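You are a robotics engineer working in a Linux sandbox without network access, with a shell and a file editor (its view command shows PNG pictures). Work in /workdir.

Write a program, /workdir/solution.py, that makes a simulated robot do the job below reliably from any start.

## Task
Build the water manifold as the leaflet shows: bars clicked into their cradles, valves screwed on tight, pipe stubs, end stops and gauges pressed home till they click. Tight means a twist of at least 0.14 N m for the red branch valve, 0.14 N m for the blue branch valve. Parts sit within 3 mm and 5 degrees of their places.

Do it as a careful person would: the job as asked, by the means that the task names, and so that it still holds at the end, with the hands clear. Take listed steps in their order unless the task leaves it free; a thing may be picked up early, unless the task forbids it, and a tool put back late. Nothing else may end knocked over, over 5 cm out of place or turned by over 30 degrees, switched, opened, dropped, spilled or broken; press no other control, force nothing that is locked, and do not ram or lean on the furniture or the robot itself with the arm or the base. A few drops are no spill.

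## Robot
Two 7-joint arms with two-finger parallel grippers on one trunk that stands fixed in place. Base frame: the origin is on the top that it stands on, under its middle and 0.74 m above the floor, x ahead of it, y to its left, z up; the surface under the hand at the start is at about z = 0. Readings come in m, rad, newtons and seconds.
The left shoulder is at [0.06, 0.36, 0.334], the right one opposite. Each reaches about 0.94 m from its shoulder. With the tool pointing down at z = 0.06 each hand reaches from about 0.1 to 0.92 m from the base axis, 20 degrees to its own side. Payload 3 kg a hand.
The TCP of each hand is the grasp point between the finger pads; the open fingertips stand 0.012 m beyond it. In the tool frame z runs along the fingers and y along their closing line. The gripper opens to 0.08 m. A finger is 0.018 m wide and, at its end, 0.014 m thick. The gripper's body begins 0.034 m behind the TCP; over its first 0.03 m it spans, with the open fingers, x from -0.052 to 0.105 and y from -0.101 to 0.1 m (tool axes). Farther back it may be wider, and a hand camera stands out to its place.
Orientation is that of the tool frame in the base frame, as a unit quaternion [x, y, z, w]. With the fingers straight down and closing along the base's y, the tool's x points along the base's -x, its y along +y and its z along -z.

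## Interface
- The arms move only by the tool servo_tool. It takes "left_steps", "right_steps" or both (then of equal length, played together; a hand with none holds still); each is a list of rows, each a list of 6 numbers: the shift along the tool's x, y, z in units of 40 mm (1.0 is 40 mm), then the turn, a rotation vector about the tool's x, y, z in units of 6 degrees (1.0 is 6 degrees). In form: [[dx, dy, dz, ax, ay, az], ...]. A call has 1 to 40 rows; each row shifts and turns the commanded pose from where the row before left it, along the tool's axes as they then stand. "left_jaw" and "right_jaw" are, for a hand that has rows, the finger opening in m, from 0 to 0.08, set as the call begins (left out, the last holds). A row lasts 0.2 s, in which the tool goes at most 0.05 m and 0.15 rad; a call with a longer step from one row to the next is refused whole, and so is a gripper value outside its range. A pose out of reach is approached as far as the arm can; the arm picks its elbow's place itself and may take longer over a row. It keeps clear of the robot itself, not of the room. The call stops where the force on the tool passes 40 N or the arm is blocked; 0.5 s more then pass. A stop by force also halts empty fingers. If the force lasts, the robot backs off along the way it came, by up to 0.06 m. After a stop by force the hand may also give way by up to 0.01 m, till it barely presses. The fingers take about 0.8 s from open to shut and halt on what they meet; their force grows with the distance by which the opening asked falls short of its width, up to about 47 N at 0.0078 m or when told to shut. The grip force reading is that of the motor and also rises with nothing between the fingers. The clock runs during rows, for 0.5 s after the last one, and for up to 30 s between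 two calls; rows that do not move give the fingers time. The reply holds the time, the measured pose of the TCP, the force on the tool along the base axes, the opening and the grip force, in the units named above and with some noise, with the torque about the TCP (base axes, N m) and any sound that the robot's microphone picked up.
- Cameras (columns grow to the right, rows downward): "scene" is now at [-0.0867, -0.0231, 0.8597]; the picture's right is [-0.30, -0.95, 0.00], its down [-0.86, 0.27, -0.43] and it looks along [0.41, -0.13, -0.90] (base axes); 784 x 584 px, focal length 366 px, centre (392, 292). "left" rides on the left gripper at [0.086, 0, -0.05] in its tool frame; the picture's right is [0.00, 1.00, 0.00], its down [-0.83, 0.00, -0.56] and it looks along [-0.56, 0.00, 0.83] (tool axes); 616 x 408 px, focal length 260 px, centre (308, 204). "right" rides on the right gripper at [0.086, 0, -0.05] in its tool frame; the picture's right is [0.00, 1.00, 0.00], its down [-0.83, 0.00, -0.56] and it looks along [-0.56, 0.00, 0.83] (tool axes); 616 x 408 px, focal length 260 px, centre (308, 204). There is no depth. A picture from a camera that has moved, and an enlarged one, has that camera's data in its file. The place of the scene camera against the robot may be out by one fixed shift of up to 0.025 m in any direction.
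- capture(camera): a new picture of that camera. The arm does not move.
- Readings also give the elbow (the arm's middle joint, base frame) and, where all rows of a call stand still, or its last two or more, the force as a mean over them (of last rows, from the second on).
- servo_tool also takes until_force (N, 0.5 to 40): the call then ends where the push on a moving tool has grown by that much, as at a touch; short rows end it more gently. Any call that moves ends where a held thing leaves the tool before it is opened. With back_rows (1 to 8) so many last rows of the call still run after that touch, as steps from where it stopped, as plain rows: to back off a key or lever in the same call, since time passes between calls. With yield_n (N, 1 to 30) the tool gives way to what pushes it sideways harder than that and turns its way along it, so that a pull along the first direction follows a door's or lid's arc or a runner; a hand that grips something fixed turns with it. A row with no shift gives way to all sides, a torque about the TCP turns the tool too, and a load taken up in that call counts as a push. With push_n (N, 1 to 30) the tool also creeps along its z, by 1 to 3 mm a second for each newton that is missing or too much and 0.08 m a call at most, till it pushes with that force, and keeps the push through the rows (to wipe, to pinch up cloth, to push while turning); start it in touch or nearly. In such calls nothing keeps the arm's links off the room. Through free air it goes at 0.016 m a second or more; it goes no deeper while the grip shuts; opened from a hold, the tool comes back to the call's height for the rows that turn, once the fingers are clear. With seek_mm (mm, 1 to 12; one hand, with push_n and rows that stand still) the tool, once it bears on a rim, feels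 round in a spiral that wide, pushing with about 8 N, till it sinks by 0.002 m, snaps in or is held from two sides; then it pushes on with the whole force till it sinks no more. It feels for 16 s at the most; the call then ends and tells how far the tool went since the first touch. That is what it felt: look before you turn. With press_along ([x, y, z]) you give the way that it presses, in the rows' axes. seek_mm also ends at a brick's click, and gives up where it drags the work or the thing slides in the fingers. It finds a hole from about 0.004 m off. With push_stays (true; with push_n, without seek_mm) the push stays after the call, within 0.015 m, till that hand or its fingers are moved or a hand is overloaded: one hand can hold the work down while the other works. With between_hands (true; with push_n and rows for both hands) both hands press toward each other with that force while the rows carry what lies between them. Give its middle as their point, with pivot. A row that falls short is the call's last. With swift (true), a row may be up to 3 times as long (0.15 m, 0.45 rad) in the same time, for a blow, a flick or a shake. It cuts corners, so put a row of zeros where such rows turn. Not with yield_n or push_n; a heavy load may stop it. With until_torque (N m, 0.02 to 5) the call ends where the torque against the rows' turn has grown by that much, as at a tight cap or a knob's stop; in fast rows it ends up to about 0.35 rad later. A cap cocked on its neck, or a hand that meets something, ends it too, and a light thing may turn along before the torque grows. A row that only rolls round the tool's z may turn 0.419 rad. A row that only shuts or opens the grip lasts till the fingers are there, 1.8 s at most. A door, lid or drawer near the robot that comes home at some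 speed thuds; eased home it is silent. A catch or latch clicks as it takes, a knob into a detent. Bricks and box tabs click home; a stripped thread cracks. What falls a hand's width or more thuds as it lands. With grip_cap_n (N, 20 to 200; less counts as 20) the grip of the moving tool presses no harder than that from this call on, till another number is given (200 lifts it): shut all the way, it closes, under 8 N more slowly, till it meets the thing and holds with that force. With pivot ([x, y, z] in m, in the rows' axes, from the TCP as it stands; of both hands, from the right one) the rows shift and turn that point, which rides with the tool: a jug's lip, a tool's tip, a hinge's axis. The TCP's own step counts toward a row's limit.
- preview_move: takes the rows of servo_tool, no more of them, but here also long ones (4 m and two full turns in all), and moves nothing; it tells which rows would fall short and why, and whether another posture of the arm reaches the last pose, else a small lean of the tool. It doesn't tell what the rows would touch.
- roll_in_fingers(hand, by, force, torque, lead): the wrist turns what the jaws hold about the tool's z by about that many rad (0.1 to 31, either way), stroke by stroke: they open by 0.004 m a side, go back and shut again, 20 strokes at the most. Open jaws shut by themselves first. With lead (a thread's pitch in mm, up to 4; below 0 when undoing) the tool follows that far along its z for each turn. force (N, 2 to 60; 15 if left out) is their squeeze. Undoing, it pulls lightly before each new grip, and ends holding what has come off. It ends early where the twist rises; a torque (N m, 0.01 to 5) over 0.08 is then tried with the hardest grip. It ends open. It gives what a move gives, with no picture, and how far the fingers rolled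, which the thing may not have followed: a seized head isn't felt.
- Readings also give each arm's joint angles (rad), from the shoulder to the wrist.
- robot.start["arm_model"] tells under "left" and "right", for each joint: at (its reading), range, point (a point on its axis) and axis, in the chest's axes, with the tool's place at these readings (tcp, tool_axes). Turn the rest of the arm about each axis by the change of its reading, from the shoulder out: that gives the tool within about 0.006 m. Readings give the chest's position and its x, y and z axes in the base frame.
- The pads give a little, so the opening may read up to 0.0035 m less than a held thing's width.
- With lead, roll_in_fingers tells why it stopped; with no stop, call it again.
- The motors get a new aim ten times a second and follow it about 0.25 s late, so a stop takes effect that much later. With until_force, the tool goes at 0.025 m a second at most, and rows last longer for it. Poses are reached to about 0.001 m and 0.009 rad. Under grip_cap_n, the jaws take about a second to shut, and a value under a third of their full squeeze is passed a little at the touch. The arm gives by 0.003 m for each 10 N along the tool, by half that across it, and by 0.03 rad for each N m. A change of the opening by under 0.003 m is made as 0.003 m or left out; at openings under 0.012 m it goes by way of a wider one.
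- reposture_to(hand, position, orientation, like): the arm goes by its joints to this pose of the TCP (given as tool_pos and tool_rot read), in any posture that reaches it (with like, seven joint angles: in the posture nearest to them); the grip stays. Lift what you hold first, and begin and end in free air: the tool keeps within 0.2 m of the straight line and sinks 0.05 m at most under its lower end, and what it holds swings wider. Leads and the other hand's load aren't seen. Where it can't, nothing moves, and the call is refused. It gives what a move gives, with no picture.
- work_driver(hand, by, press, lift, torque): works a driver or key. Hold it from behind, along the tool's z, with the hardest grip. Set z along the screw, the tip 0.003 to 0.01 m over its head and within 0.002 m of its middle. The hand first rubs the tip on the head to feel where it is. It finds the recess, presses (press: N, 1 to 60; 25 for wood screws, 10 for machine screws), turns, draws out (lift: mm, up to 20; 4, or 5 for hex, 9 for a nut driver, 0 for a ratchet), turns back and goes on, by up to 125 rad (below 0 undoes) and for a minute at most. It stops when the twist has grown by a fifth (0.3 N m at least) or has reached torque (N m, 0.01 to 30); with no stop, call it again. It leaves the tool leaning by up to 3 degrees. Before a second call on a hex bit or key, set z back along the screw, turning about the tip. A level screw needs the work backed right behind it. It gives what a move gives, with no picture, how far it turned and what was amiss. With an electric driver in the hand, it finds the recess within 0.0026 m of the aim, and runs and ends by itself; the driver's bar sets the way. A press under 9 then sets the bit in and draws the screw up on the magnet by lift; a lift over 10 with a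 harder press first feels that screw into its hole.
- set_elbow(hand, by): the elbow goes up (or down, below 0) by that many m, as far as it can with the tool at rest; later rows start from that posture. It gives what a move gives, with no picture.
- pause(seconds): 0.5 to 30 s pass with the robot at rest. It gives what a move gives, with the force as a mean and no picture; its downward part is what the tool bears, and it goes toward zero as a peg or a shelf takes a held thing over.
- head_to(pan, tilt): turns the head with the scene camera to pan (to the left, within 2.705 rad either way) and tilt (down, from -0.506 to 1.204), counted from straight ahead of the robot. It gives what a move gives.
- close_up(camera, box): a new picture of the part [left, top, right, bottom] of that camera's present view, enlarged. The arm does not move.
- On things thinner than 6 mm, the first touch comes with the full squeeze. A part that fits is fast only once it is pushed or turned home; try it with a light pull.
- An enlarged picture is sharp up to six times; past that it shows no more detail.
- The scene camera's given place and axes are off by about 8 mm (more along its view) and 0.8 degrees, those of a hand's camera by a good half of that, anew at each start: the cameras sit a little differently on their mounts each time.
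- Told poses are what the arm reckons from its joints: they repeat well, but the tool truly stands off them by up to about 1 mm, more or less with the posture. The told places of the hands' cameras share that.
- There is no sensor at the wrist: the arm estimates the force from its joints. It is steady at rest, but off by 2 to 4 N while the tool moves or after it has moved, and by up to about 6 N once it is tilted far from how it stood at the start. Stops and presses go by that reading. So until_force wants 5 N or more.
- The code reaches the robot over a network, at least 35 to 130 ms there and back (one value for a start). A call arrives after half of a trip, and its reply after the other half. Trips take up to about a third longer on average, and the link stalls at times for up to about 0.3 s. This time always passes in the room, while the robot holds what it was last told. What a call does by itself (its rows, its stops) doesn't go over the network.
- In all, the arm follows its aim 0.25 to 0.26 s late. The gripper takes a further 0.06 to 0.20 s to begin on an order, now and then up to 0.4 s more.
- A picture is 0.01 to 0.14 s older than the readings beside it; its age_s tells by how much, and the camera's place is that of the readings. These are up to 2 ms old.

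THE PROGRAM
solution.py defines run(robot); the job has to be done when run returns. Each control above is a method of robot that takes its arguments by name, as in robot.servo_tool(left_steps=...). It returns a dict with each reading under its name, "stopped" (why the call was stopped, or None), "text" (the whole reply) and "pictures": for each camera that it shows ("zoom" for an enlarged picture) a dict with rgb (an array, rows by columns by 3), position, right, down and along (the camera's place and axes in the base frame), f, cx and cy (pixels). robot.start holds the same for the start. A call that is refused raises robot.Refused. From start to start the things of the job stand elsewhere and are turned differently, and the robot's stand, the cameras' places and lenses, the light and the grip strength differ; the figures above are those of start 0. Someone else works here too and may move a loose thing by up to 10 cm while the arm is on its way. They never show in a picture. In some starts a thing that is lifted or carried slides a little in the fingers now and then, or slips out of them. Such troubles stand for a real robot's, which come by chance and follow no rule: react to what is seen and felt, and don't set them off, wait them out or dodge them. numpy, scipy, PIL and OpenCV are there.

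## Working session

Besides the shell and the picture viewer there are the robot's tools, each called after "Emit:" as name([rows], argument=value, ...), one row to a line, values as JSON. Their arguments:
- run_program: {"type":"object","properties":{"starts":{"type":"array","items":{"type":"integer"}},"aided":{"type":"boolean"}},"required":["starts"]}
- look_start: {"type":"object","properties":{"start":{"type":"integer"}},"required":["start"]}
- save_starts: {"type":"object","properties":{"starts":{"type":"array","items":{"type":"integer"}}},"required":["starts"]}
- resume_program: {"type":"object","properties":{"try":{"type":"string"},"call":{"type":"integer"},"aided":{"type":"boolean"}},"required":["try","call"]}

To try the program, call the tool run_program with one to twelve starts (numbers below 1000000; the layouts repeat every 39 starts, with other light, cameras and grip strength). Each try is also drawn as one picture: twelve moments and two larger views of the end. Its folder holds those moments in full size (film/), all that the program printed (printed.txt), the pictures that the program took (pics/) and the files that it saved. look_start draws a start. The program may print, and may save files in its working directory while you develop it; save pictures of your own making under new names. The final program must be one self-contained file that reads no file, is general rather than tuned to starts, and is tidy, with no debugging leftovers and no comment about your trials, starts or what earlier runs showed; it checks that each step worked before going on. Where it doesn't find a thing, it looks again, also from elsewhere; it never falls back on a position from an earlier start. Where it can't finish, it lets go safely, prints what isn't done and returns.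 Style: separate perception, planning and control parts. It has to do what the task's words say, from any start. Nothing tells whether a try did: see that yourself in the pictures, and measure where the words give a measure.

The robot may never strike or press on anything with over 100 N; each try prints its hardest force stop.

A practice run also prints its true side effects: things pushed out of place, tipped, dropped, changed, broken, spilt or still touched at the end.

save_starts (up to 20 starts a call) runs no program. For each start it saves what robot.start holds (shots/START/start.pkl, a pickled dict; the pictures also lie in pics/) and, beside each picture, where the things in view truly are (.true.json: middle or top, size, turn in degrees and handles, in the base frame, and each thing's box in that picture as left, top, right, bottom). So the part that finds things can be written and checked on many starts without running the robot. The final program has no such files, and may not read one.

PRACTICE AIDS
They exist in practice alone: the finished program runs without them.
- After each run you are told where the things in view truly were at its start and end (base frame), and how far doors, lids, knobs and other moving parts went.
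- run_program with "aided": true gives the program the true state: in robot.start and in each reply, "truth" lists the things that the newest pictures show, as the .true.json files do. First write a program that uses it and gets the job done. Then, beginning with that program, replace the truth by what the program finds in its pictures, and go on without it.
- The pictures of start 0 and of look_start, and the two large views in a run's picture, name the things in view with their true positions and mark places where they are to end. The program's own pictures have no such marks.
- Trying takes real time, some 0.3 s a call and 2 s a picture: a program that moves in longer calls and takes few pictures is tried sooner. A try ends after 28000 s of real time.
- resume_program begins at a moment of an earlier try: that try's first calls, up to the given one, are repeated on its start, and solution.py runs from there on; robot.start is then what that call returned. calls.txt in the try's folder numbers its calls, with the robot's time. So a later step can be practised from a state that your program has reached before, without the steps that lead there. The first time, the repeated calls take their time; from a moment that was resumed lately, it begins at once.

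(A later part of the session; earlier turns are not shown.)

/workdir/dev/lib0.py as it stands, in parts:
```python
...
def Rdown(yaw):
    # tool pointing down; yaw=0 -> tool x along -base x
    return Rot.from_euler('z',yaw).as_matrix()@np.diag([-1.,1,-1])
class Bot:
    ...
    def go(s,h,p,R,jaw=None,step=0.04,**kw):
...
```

View /workdir/runs/004_start0/film.png

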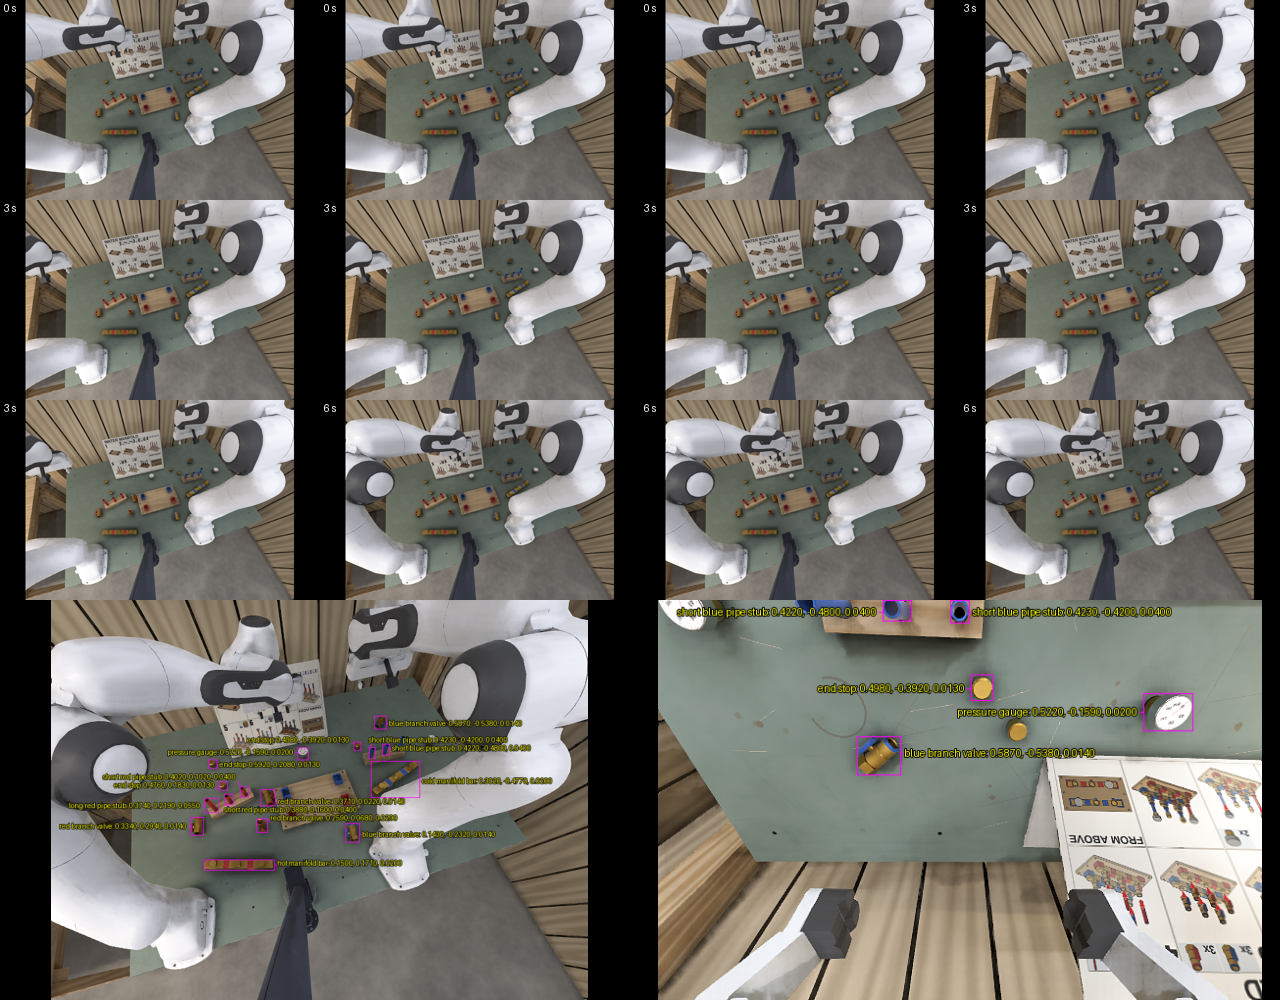

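View /workdir/runs/004_start0/pics/002_zoom.png

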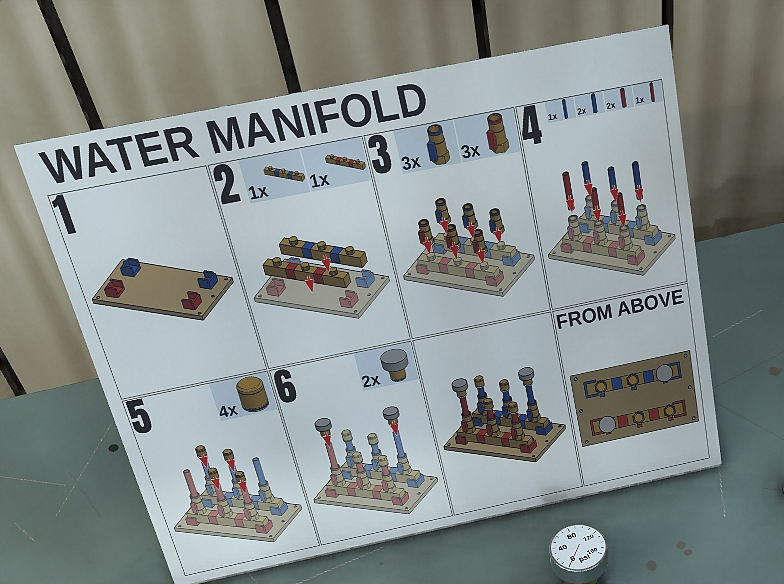

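View /workdir/runs/004_start0/pics/003_scene.png

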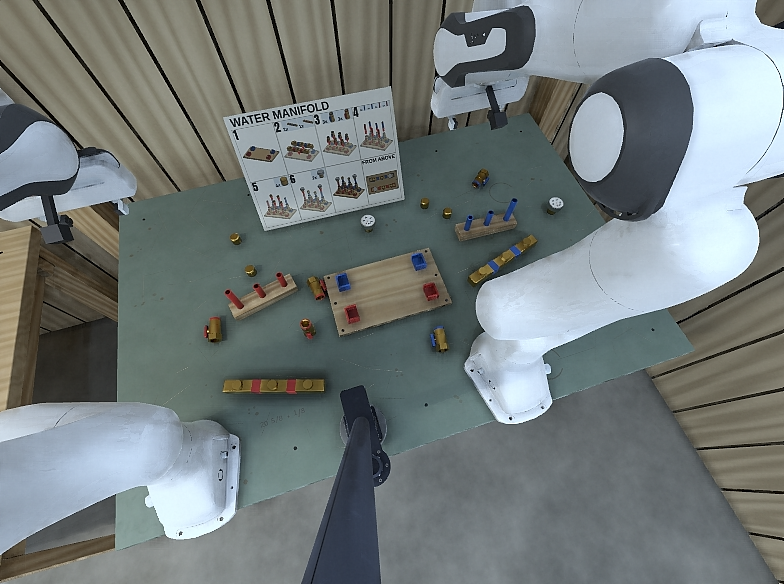

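```bash
cd /workdir && mkdir -p v && cat > dev/mont.py <<'EOF'
import cv2,numpy as np,sys
def mont(ims,cols,w=None):
    if w: ims=[cv2.resize(i,(w,int(i.shape[0]*w/i.shape[1])),interpolation=cv2.INTER_AREA if w<i.shape[1] else cv2.INTER_CUBIC) for i in ims]
    H=max(i.shape[0] for i in ims);W=max(i.shape[1] for i in ims)
    rows=(len(ims)+cols-1)//cols
    o=np.zeros((rows*H,cols*W,3),np.uint8)
    for k,i in enumerate(ims):
        o[k//cols*H:k//cols*H+i.shape[0],k%cols*W:k%cols*W+i.shape[1]]=i
    return o
def lab(im,t):
    im=im.copy();cv2.putText(im,str(t),(4,18),0,0.6,(0,0,0),4);cv2.putText(im,str(t),(4,18),0,0.6,(0,255,255),1);return im
if __name__=='__main__':
    out,cols,w=sys.argv[1],int(sys.argv[2]),int(sys.argv[3])
    cv2.imwrite(out,mont([lab(cv2.imread(f),f.split('/')[-1][:-4]) for f in sys.argv[4:]],cols,w or None))
EOF
python3 -c "
import sys;sys.path.insert(0,'dev')
from mont import *
for k in range(2):
    ims=[lab(cv2.imread(f'shots/{s}/pics/000_scene.png')[60:500,100:700],s) for s in range(k*9+1,k*9+10)]
    cv2.imwrite(f'v/sc{k}.png',mont(ims,3))
"
```

```text
(no output)
```

View /workdir/v/sc0.png

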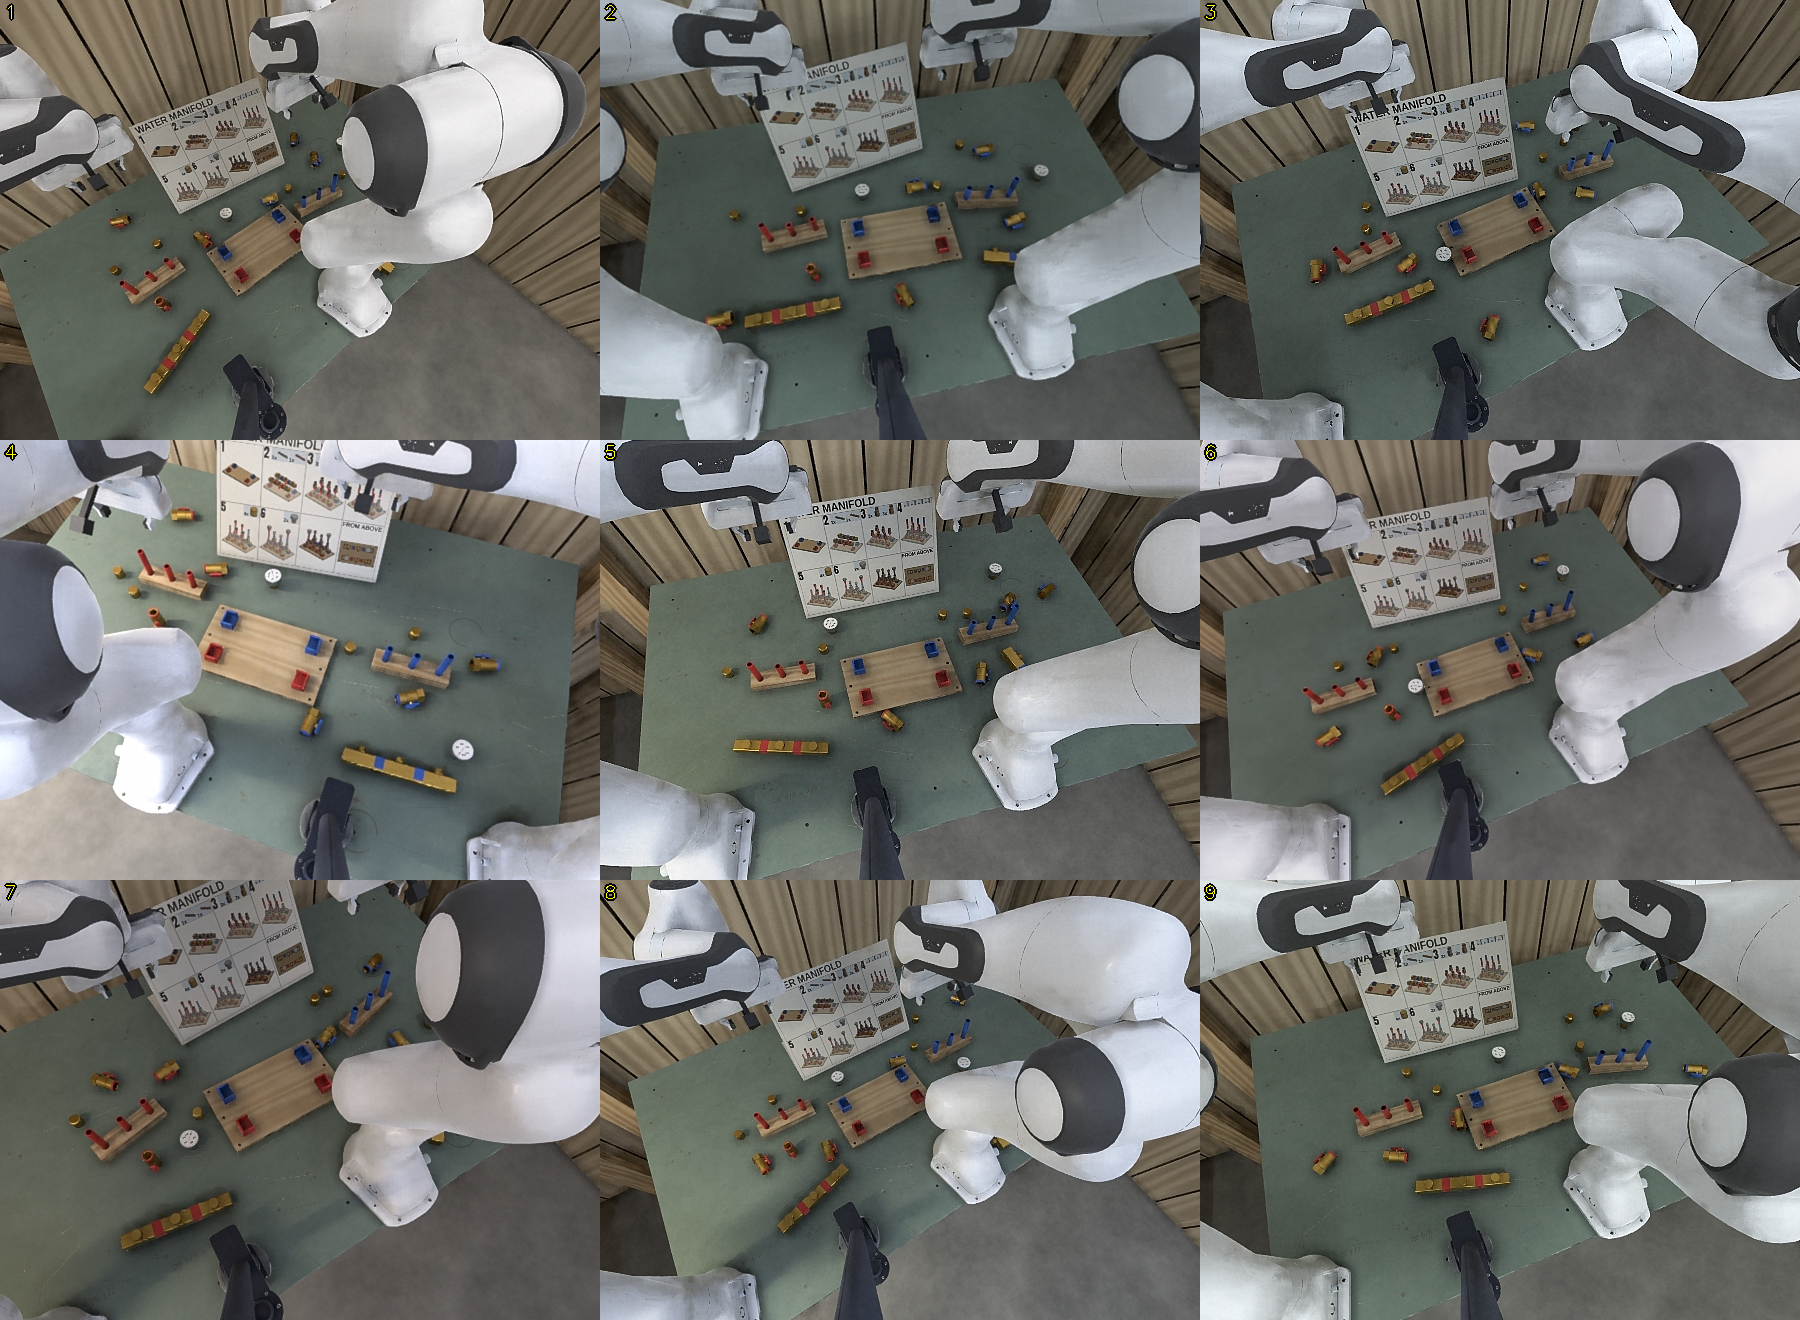

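```bash
cd /workdir && cat >> dev/lib0.py <<'EOF'
def proj(pic,P):
    d=np.asarray(P,float)-pic['position']
    z=d@pic['along']
    return np.stack([pic['cx']+pic['f']*(d@pic['right'])/z,pic['cy']+pic['f']*(d@pic['down'])/z],-1)
CAM=np.array([0.086,0,-0.05]);AL=np.array([-0.56,0,0.83]);AL=AL/np.linalg.norm(AL)
def view(b,h,target,yaw,pitch,dist,zoom=None):
    # pitch: angle of the optical axis from vertical (0.593 = tool vertical)
    R=Rdown(yaw)@Rot.from_euler('y',-(pitch-0.593)).as_matrix()
    p=np.array(target)-R@(CAM+dist*AL)
    b.go(h,p,R)
    b.r.pause(seconds=0.5)
    if zoom:
        w,hh=308/zoom,204/zoom
        return b.r.close_up(camera=h,box=[308-w,204-hh,308+w,204+hh])
    return b.r.capture(camera=h)
EOF
cat > dev/e1.py <<'EOF'
def run(robot):
    b=Bot(robot)
    b.go('left',[0.45,0.35,0.35],Rdown(0))
    for box in ([225,120,315,188],[310,95,400,163],[245,165,335,233],[320,150,410,218]):
        robot.close_up(camera='scene',box=box)
    # board
    view(b,'left',[0.29,-0.12,0.01],0,0,0.33,1.5)
    view(b,'left',[0.27,-0.03,0.02],-1.0,0.593,0.25,3)
    view(b,'left',[0.259,0.068,0.03],-1.0,0.8,0.22,3.5)
    view(b,'left',[0.259,0.068,0.03],0,0,0.22,5)
    view(b,'left',[0.371,0.022,0.014],0,0,0.25,5)
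    view(b,'left',[0.334,0.294,0.014],0,0,0.25,5)
    view(b,'left',[0.334,0.294,0.014],0,0.9,0.25,5)
    view(b,'left',[0.39,0.16,0.05],0,0.9,0.28,2)
    view(b,'left',[0.476,0.183,0.013],0,0.7,0.28,6)
    b.go('left',[0.45,0.0,0.25],Rdown(0))
    view(b,'left',[0.522,-0.159,0.02],0,1.0,0.25,5)
    b.go('left',[0.35,0.1,0.25],Rdown(0))
    view(b,'left',[0.15,0.171,0.02],-1.57,0.593,0.25,1.5)
    view(b,'left',[0.15,0.171,0.02],-1.57,0.,0.28,1.5)
    view(b,'right',[0.302,-0.477,0.02],0,0.593,0.3,1.8)
EOF
cat dev/lib0.py dev/e1.py > solution.py
```

```text
(no output)
```

Emit:
run_program(starts=[0])

```text
start 0: the program ran to its end; ended at 52 s after 46 calls; force stops 0; side effects: none; picture: runs/005_start0/film.png
truly, at the start (base frame, m): hot manifold bar middle [0.15, 0.171, 0.02], turned -107.0 degrees; red branch valve middle [0.371, 0.022, 0.014], turned -170.0 degrees; long red pipe stub middle [0.374, 0.219, 0.055], turned -76.0 degrees; pressure gauge middle [0.522, -0.159, 0.02], turned -81.0 degrees; red branch valve middle [0.259, 0.068, 0.029], turned -90.0 degrees; short red pipe stub middle [0.388, 0.16, 0.04], turned -76.0 degrees; end stop middle [0.476, 0.183, 0.013], turned -71.0 degrees; red branch valve middle [0.334, 0.294, 0.014], turned -5.0 degrees; short red pipe stub middle [0.402, 0.102, 0.04], turned -76.0 degrees; end stop middle [0.592, 0.208, 0.013], turned -99.0 degrees; cold manifold bar middle [0.302, -0.477, 0.02], turned -72.0 degrees; blue branch valve middle [0.143, -0.232, 0.014], turned -10.0 degrees; short blue pipe stub middle [0.423, -0.42, 0.04], turned -92.0 degrees; end stop middle [0.498, -0.392, 0.013], turned -95.0 degrees; blue branch valve middle [0.587, -0.538, 0.014], turned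 129.0 degrees; short blue pipe stub middle [0.422, -0.48, 0.04], turned -92.0 degrees
truly, at the end (base frame, m): hot manifold bar middle [0.15, 0.171, 0.02], turned -107.0 degrees; red branch valve middle [0.371, 0.022, 0.014], turned -170.0 degrees; long red pipe stub middle [0.374, 0.219, 0.055], turned -76.0 degrees; pressure gauge middle [0.522, -0.159, 0.02], turned -81.0 degrees; end stop middle [0.476, 0.183, 0.013], turned -71.0 degrees; red branch valve middle [0.334, 0.294, 0.014], turned -5.0 degrees; end stop middle [0.592, 0.208, 0.013], turned -99.0 degrees; cold manifold bar middle [0.302, -0.477, 0.02], turned -72.0 degrees; blue branch valve middle [0.143, -0.232, 0.014], turned -10.0 degrees; short blue pipe stub middle [0.423, -0.42, 0.04], turned -92.0 degrees; end stop middle [0.498, -0.392, 0.013], turned -95.0 degrees; blue branch valve middle [0.587, -0.538, 0.014], turned 129.0 degrees; short blue pipe stub middle [0.422, -0.48, 0.04], turned -92.0 degrees; end stop middle [0.552, -0.341, 0.013], turned -69.0 degrees; long blue pipe stub middle [0.42, -0.54, 0.055], turned -92.0 degrees; pressure gauge middle [0.42, -0.693, 0.02], turned -57.0 degrees
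```

```bash
cd /workdir && ls runs/005_start0/pics/*.png; P=runs/005_start0/pics; F=($(ls $P/*zoom.png)); python3 dev/mont.py v/a.png 2 0 ${F[@]:0:4}; python3 dev/mont.py v/b.png 3 0 ${F[@]:4:9};python3 dev/mont.py v/c.png 2 0 ${F[@]:13:4}
```

```text
runs/005_start0/pics/000_left.png
runs/005_start0/pics/000_right.png
runs/005_start0/pics/000_scene.png
runs/005_start0/pics/002_zoom.png
runs/005_start0/pics/003_zoom.png
runs/005_start0/pics/004_zoom.png
runs/005_start0/pics/005_zoom.png
runs/005_start0/pics/009_zoom.png
runs/005_start0/pics/013_zoom.png
runs/005_start0/pics/016_zoom.png
runs/005_start0/pics/020_zoom.png
runs/005_start0/pics/023_zoom.png
runs/005_start0/pics/027_zoom.png
runs/005_start0/pics/030_zoom.png
runs/005_start0/pics/034_zoom.png
runs/005_start0/pics/037_zoom.png
runs/005_start0/pics/042_zoom.png
runs/005_start0/pics/047_zoom.png
runs/005_start0/pics/051_zoom.png
runs/005_start0/pics/055_zoom.png
```

View /workdir/v/a.png

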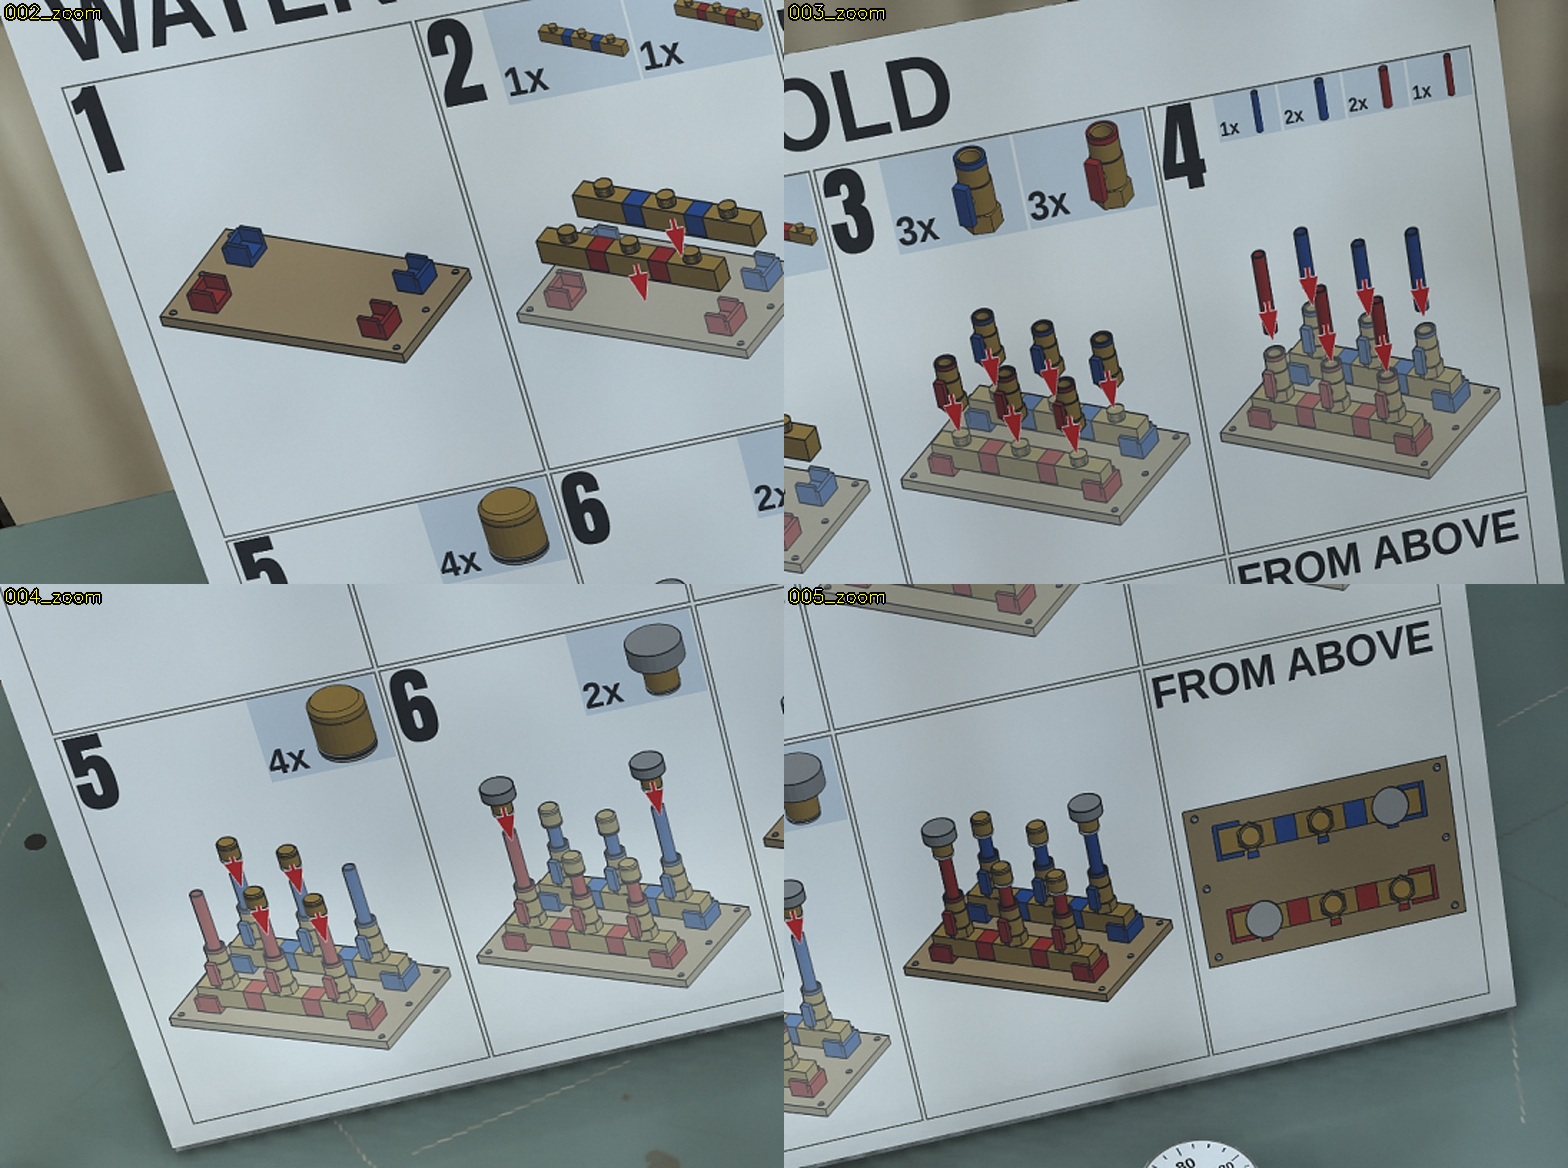

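View /workdir/v/b.png

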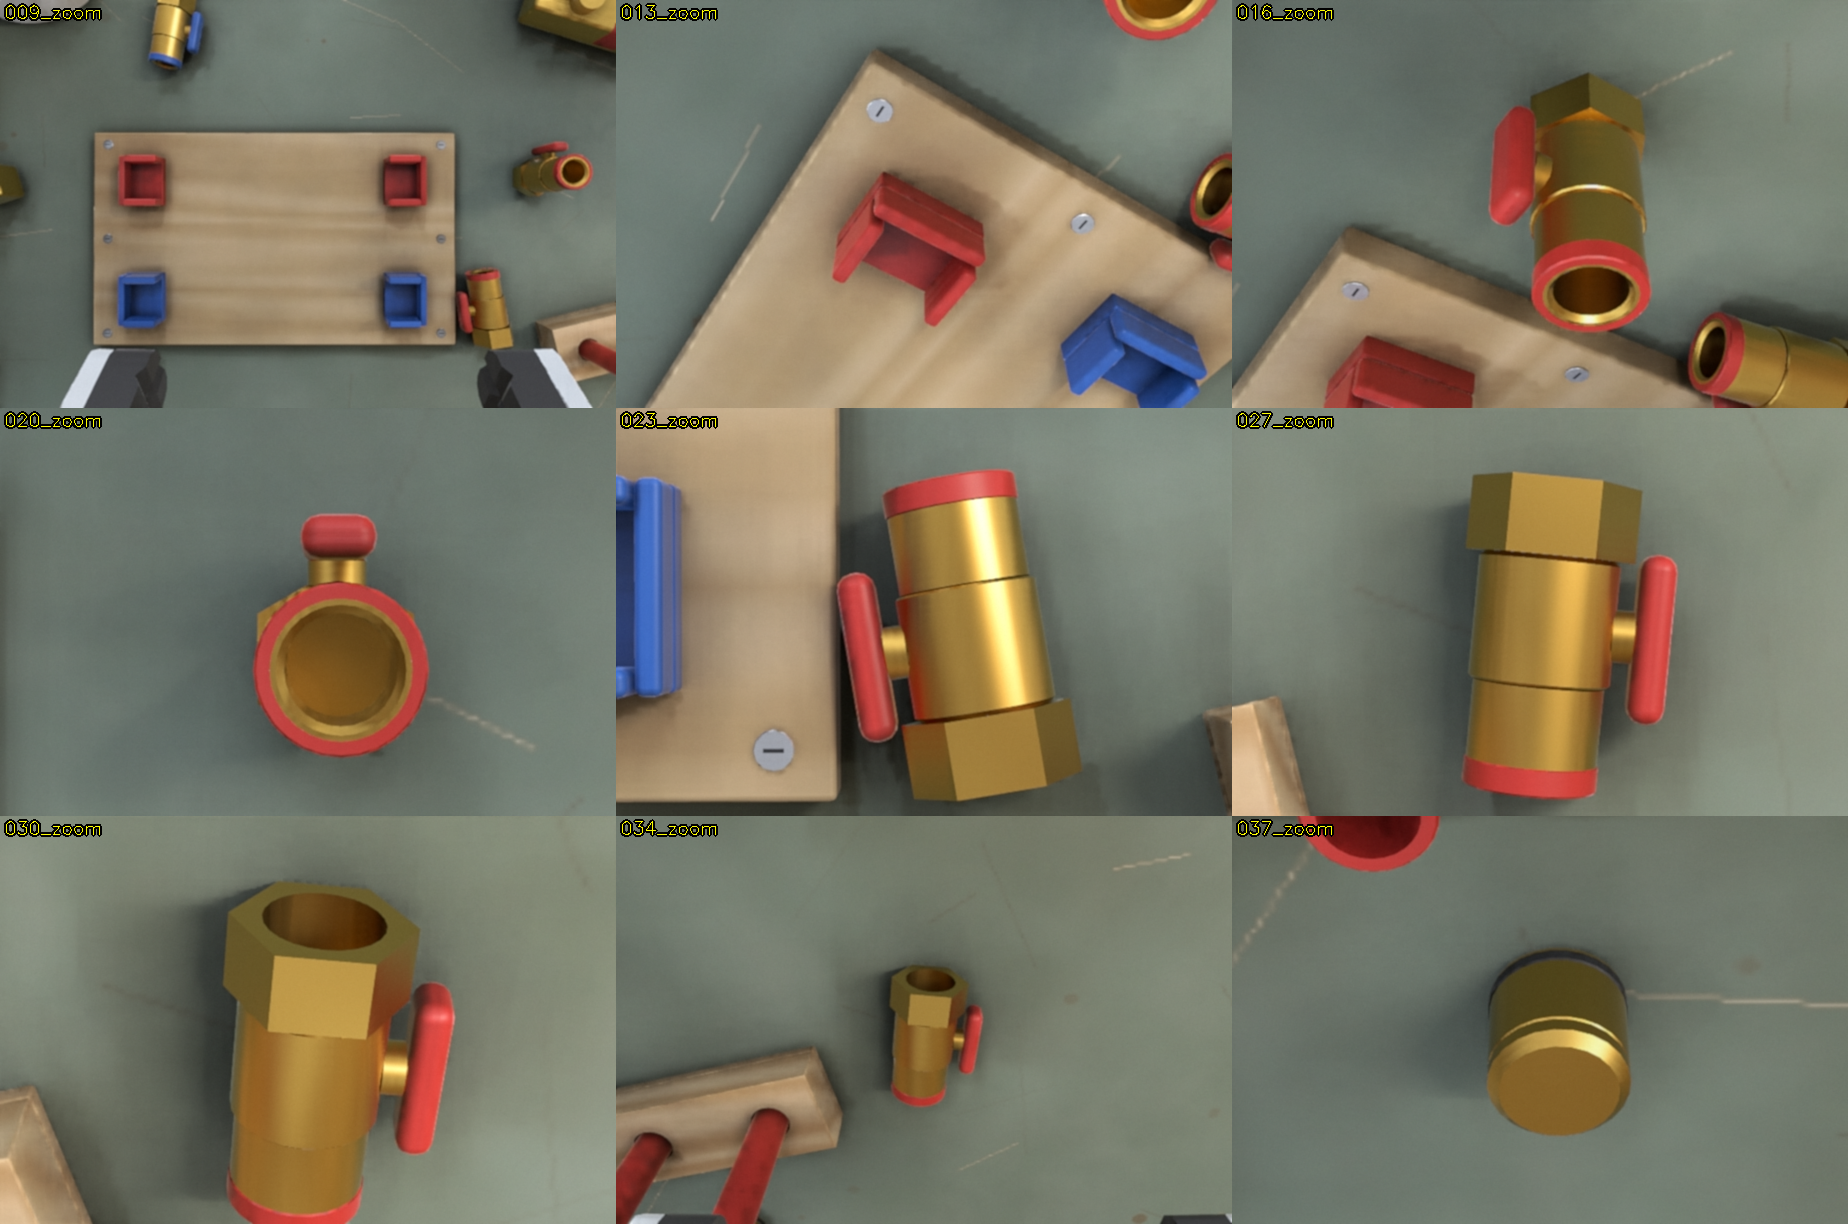

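View /workdir/v/c.png

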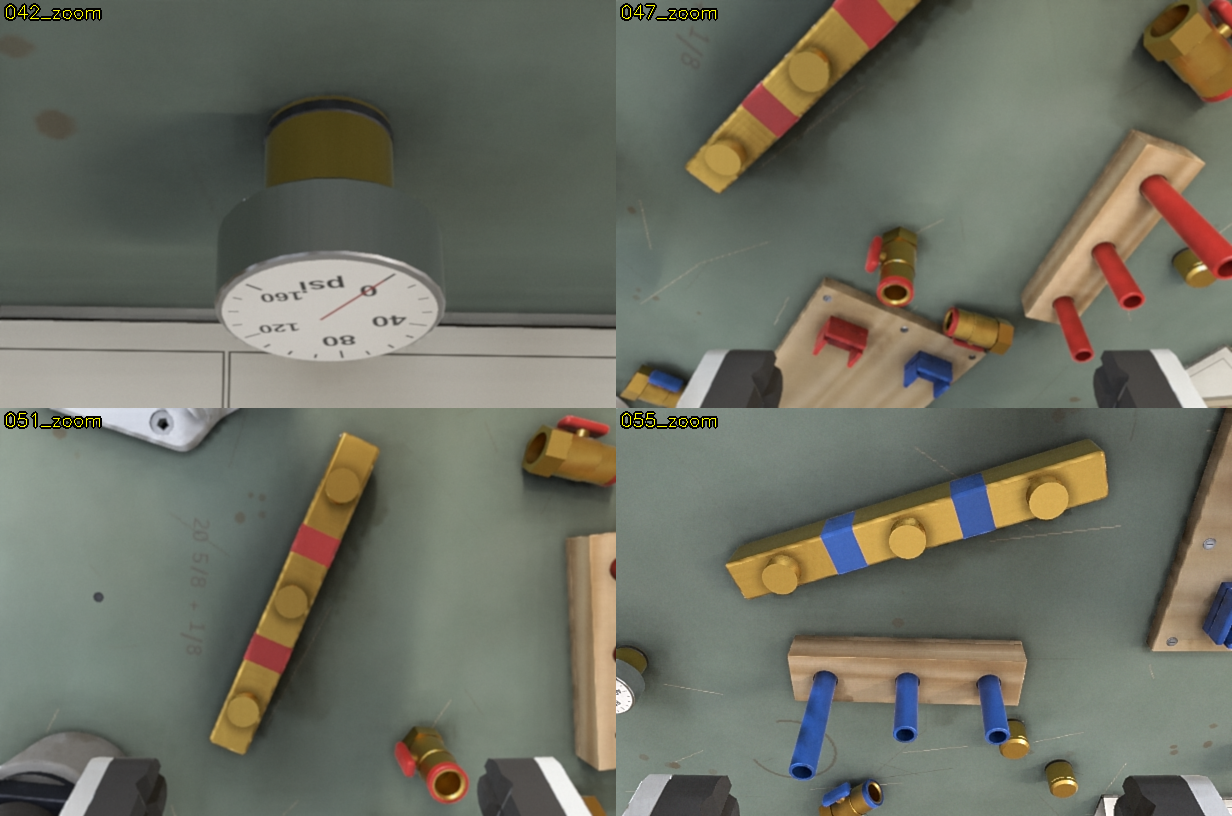

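```bash
cd /workdir && cat > dev/e1.py <<'EOF'
def q(R): return [float(x) for x in Rot.from_matrix(R).as_quat()]
def short(r): return {k:v for k,v in r.items() if k not in('text','pictures','truth') and not k.startswith(('left','chest','head'))}
def run(robot):
    b=Bot(robot); t=time.time()
    def prev(h,p,R):
        rows=b.rows(h,np.array(p),R,n=4)
        r=robot.preview_move(**{h+'_steps':rows}); print('PREV',p,r['text'],[k for k in r],time.time()-t)
    prev('right',[0.4,-0.4,0.1],Rdown(0))
    prev('right',[0.2,-0.48,0.02],Rdown(0))
    prev('right',[0.2,-0.48,0.02],Rdown(-0.7))
    prev('right',[0.11,-0.52,0.02],Rdown(-1.5))
    prev('right',[0.4,-0.4,0.1],Rdown(3.0))
    prev('right',[0.1,0.0,0.1],Rdown(0))
    prev('left',[0.2,-0.47,0.02],Rdown(-1.2))
    r=robot.reposture_to(hand='right',position=[0.42,-0.25,0.25],orientation=q(Rdown(0)));b.last=r
    print(r['text'],short(r),time.time()-t)
    # look at right gripper from left hand
    b.go('left',[0.42,0.2,0.35],Rdown(0))
    view(b,'left',[0.42,-0.25,0.33],-1.571,1.571,0.45,1.6)
    b.go('right',[0.42,-0.25,0.25],Rdown(1.571))
    robot.close_up(camera='left',box=[115,76,501,332])
    b.go('right',[0.42,-0.25,0.25],Rdown(0))
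    b.go('right',[0.42,-0.25,0.25],Rdown(-1.571))
    robot.close_up(camera='left',box=[115,76,501,332])
    robot.close_up(camera='left',box=[230,204,386,306])
    b.go('right',[0.42,-0.25,0.25],Rdown(0),jaw=0.03)
    robot.close_up(camera='left',box=[230,204,386,306])
    robot.capture(camera='left')
    robot.capture(camera='right')
    r=robot.close_up(camera='right',box=[200,260,416,400])
    r=robot.head_to(pan=0,tilt=1.2); print(r['text'],r['pictures'].keys())
    robot.capture(camera='scene')
    print(time.time()-t)
EOF
cat dev/lib0.py dev/e1.py > solution.py
```

```text
(no output)
```

Emit:
run_program(starts=[0], aided=true)

```text
start 0: the program ran to its end; ended at 25 s after 25 calls; force stops 0; side effects: none; picture: runs/006_start0/film.png
truly, at the start (base frame, m): hot manifold bar middle [0.15, 0.171, 0.02], turned -107.0 degrees; red branch valve middle [0.371, 0.022, 0.014], turned -170.0 degrees; long red pipe stub middle [0.374, 0.219, 0.055], turned -76.0 degrees; pressure gauge middle [0.522, -0.159, 0.02], turned -81.0 degrees; red branch valve middle [0.259, 0.068, 0.029], turned -90.0 degrees; short red pipe stub middle [0.388, 0.16, 0.04], turned -76.0 degrees; end stop middle [0.476, 0.183, 0.013], turned -71.0 degrees; red branch valve middle [0.334, 0.294, 0.014], turned -5.0 degrees; short red pipe stub middle [0.402, 0.102, 0.04], turned -76.0 degrees; end stop middle [0.592, 0.208, 0.013], turned -99.0 degrees; cold manifold bar middle [0.302, -0.477, 0.02], turned -72.0 degrees; blue branch valve middle [0.143, -0.232, 0.014], turned -10.0 degrees; short blue pipe stub middle [0.423, -0.42, 0.04], turned -92.0 degrees; end stop middle [0.498, -0.392, 0.013], turned -95.0 degrees; blue branch valve middle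 [0.587, -0.538, 0.014], turned 129.0 degrees; short blue pipe stub middle [0.422, -0.48, 0.04], turned -92.0 degrees
truly, at the end (base frame, m): hot manifold bar middle [0.15, 0.171, 0.02], turned -107.0 degrees; red branch valve middle [0.371, 0.022, 0.014], turned -170.0 degrees; long red pipe stub middle [0.374, 0.219, 0.055], turned -76.0 degrees; pressure gauge middle [0.522, -0.159, 0.02], turned -81.0 degrees; red branch valve middle [0.259, 0.068, 0.029], turned -90.0 degrees; short red pipe stub middle [0.388, 0.16, 0.04], turned -76.0 degrees; end stop middle [0.476, 0.183, 0.013], turned -71.0 degrees; red branch valve middle [0.334, 0.294, 0.014], turned -5.0 degrees; short red pipe stub middle [0.402, 0.102, 0.04], turned -76.0 degrees; end stop middle [0.592, 0.208, 0.013], turned -99.0 degrees; cold manifold bar middle [0.302, -0.477, 0.02], turned -72.0 degrees; blue branch valve middle [0.143, -0.232, 0.014], turned -10.0 degrees; short blue pipe stub middle [0.423, -0.42, 0.04], turned -92.0 degrees; end stop middle [0.498, -0.392, 0.013], turned -95.0 degrees; blue branch valve middle [0.587, -0.538, 0.014], turned 129.0 degrees; short blue pipe stub middle [0.422, -0.48, 0.04], turned -92.0 degrees
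ll short: row 4 (row 4: the arm would meet the robot's body; short by 0.017 m and 0.0 rad; no clear posture reaches the last pose from here; it does with the tool turned by [-0.192, 0.192, 0.0] rad about the base axes) ['stopped', 'text', 'right hand would fall short', 'truth', 'pictures'] 1.1045401096343994
PREV [0.2, -0.47, 0.02] left hand would fall short: row 4 (row 4: the arm would meet the other arm; short by 0.073 m and 0.122 rad; no clear posture reaches the last pose from here) ['stopped', 'text', 'left hand would fall short', 'truth', 'pictures'] 1.42191743850708
t: 1.8
left_tool_pos: [0.5247, 0.0235, 0.333]
left_tool_rot: [0.0, 1.0, 0.0, 0.0]
left_force: [-0.1, 0.3, 0.0]
left_moment: [0.05, -0.04, -0.02]
left_gripper_width: 0.0801
left_gripper_force: 0.1
left_joint angles: [0.555, 0.079, 0.073, 1.969, -0.007, 1.094, 0.632]
left_elbow: [0.1471, 0.299, 0.6431]
right_tool_pos: [0.4198, -0.2498, 0.2499]
right_tool_rot: [0.001, 1.0, 0.0, 0.0]
right_force: [0.8, -1.2, -1.2]
right_moment: [0.03, 0.0, 0.0]
right_gripper_width: 0.0801
right_gripper_force: 0.1
right_joint angles: [0.068, -0.419, 0.237, 2.723, 0.131, 0.833, 0.199]
right_elbow: [0.004, -0.3439, 0.655]
chest position: [-0.0001, -0.0001, 0.3339]
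chest axes: [[1.0, -0.0001, 0.0], [0.0001, 1.0, 0.0], [0.0, 0.0, 1.0]]
head pan, tilt: [-0.305, 1.124] {'stopped': None, 't': 1.8, 'right_tool_pos': [0.4198, -0.2498, 0.2499], 'right_tool_rot': [0.001, 1.0, 0.0, 0.0], 'right_force': [0.8, -1.2, -1.2], 'right_moment': [0.03, 0.0, 0.0], 'right_gripper_width': 0.0801, 'right_gripper_force': 0.1, 'right_joint angles': [0.068, -0.419, 0.237, 2.723, 0.131, 0.833, 0.199], 'right_elbow': [0.004, -0.3439, 0.655]} 2.0460317134857178
t: 25.1
left_tool_pos: [0.4199, 0.1109, 0.3738]
left_tool_rot: [0.623, 0.626, -0.33, 0.333]
left_force: [-2.0, -0.8, -4.5]
left_moment: [-0.39, -0.18, 0.32]
left_gripper_width: 0.0801
left_gripper_force: 0.1
left_joint angles: [1.381, -0.878, -0.948, 2.723, 0.33, 0.513, -1.356]
left_elbow: [0.086, 0.581, 0.5729]
right_tool_pos: [0.4199, -0.2499, 0.2497]
right_tool_rot: [0.002, 1.0, 0.002, 0.001]
right_force: [0.4, 0.5, -0.9]
right_moment: [-0.24, -0.03, -0.17]
right_gripper_width: 0.0294
right_gripper_force: 0.1
right_joint angles: [0.087, -0.417, 0.216, 2.724, 0.122, 0.827, 0.208]
right_elbow: [0.004, -0.347, 0.6561]
chest position: [0.0, -0.0001, 0.3339]
chest axes: [[1.0, 0.0, 0.0], [0.0, 1.0, 0.0], [0.0, 0.0, 1.0]]
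head pan, tilt: [0.002, 1.199] dict_keys([])
16.312925577163696
```

```bash
cd /workdir && grep PREV runs/006_start0/printed.txt; P=runs/006_start0/pics; F=($(ls $P/*.png)); echo ${F[@]}; python3 dev/mont.py v/a.png 3 616 ${F[@]:3:9}
```

```text
PREV [0.4, -0.4, 0.1] every row is in reach ['stopped', 'text', 'every row is in reach', 'truth', 'pictures'] 0.10451269149780273
PREV [0.2, -0.48, 0.02] right hand would fall short: row 3, 4 (row 3: joint 4 at its end (1 is at the shoulder); short by 0.022 m and 0.0 rad; another posture of the arm reaches the last pose) ['stopped', 'text', 'right hand would fall short', 'truth', 'pictures'] 0.302295446395874
PREV [0.2, -0.48, 0.02] right hand would fall short: row 3, 4 (row 3: joint 4 at its end (1 is at the shoulder); short by 0.022 m and 0.035 rad; no clear posture reaches the last pose from here; it does with the tool turned by [0.175, 0.192, 0.0] rad about the base axes) ['stopped', 'text', 'right hand would fall short', 'truth', 'pictures'] 0.4967808723449707
PREV [0.11, -0.52, 0.02] right hand would fall short: row 3, 4 (row 3: joint 2, 4 at its end (1 is at the shoulder); short by 0.097 m and 0.279 rad; no clear posture reaches the last pose from here; it does with the tool turned by [0.349, 0.401, 0.0] rad about the base axes) ['stopped', 'text', 'right hand would fall short', 'truth', 'pictures'] 0.7115330696105957
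PREV [0.4, -0.4, 0.1] every row is in reach ['stopped', 'text', 'every row is in reach', 'truth', 'pictures'] 0.7975013256072998
PREV [0.1, 0.0, 0.1] right hand would fall short: row 4 (row 4: the arm would meet the robot's body; short by 0.017 m and 0.0 rad; no clear posture reaches the last pose from here; it does with the tool turned by [-0.192, 0.192, 0.0] rad about the base axes) ['stopped', 'text', 'right hand would fall short', 'truth', 'pictures'] 1.1045401096343994
PREV [0.2, -0.47, 0.02] left hand would fall short: row 4 (row 4: the arm would meet the other arm; short by 0.073 m and 0.122 rad; no clear posture reaches the last pose from here) ['stopped', 'text', 'left hand would fall short', 'truth', 'pictures'] 1.42191743850708
runs/006_start0/pics/000_left.png runs/006_start0/pics/000_right.png runs/006_start0/pics/000_scene.png runs/006_start0/pics/013_zoom.png runs/006_start0/pics/015_zoom.png runs/006_start0/pics/019_zoom.png runs/006_start0/pics/020_zoom.png runs/006_start0/pics/023_zoom.png runs/006_start0/pics/024_left.png runs/006_start0/pics/025_right.png runs/006_start0/pics/026_zoom.png runs/006_start0/pics/028_scene.png
```

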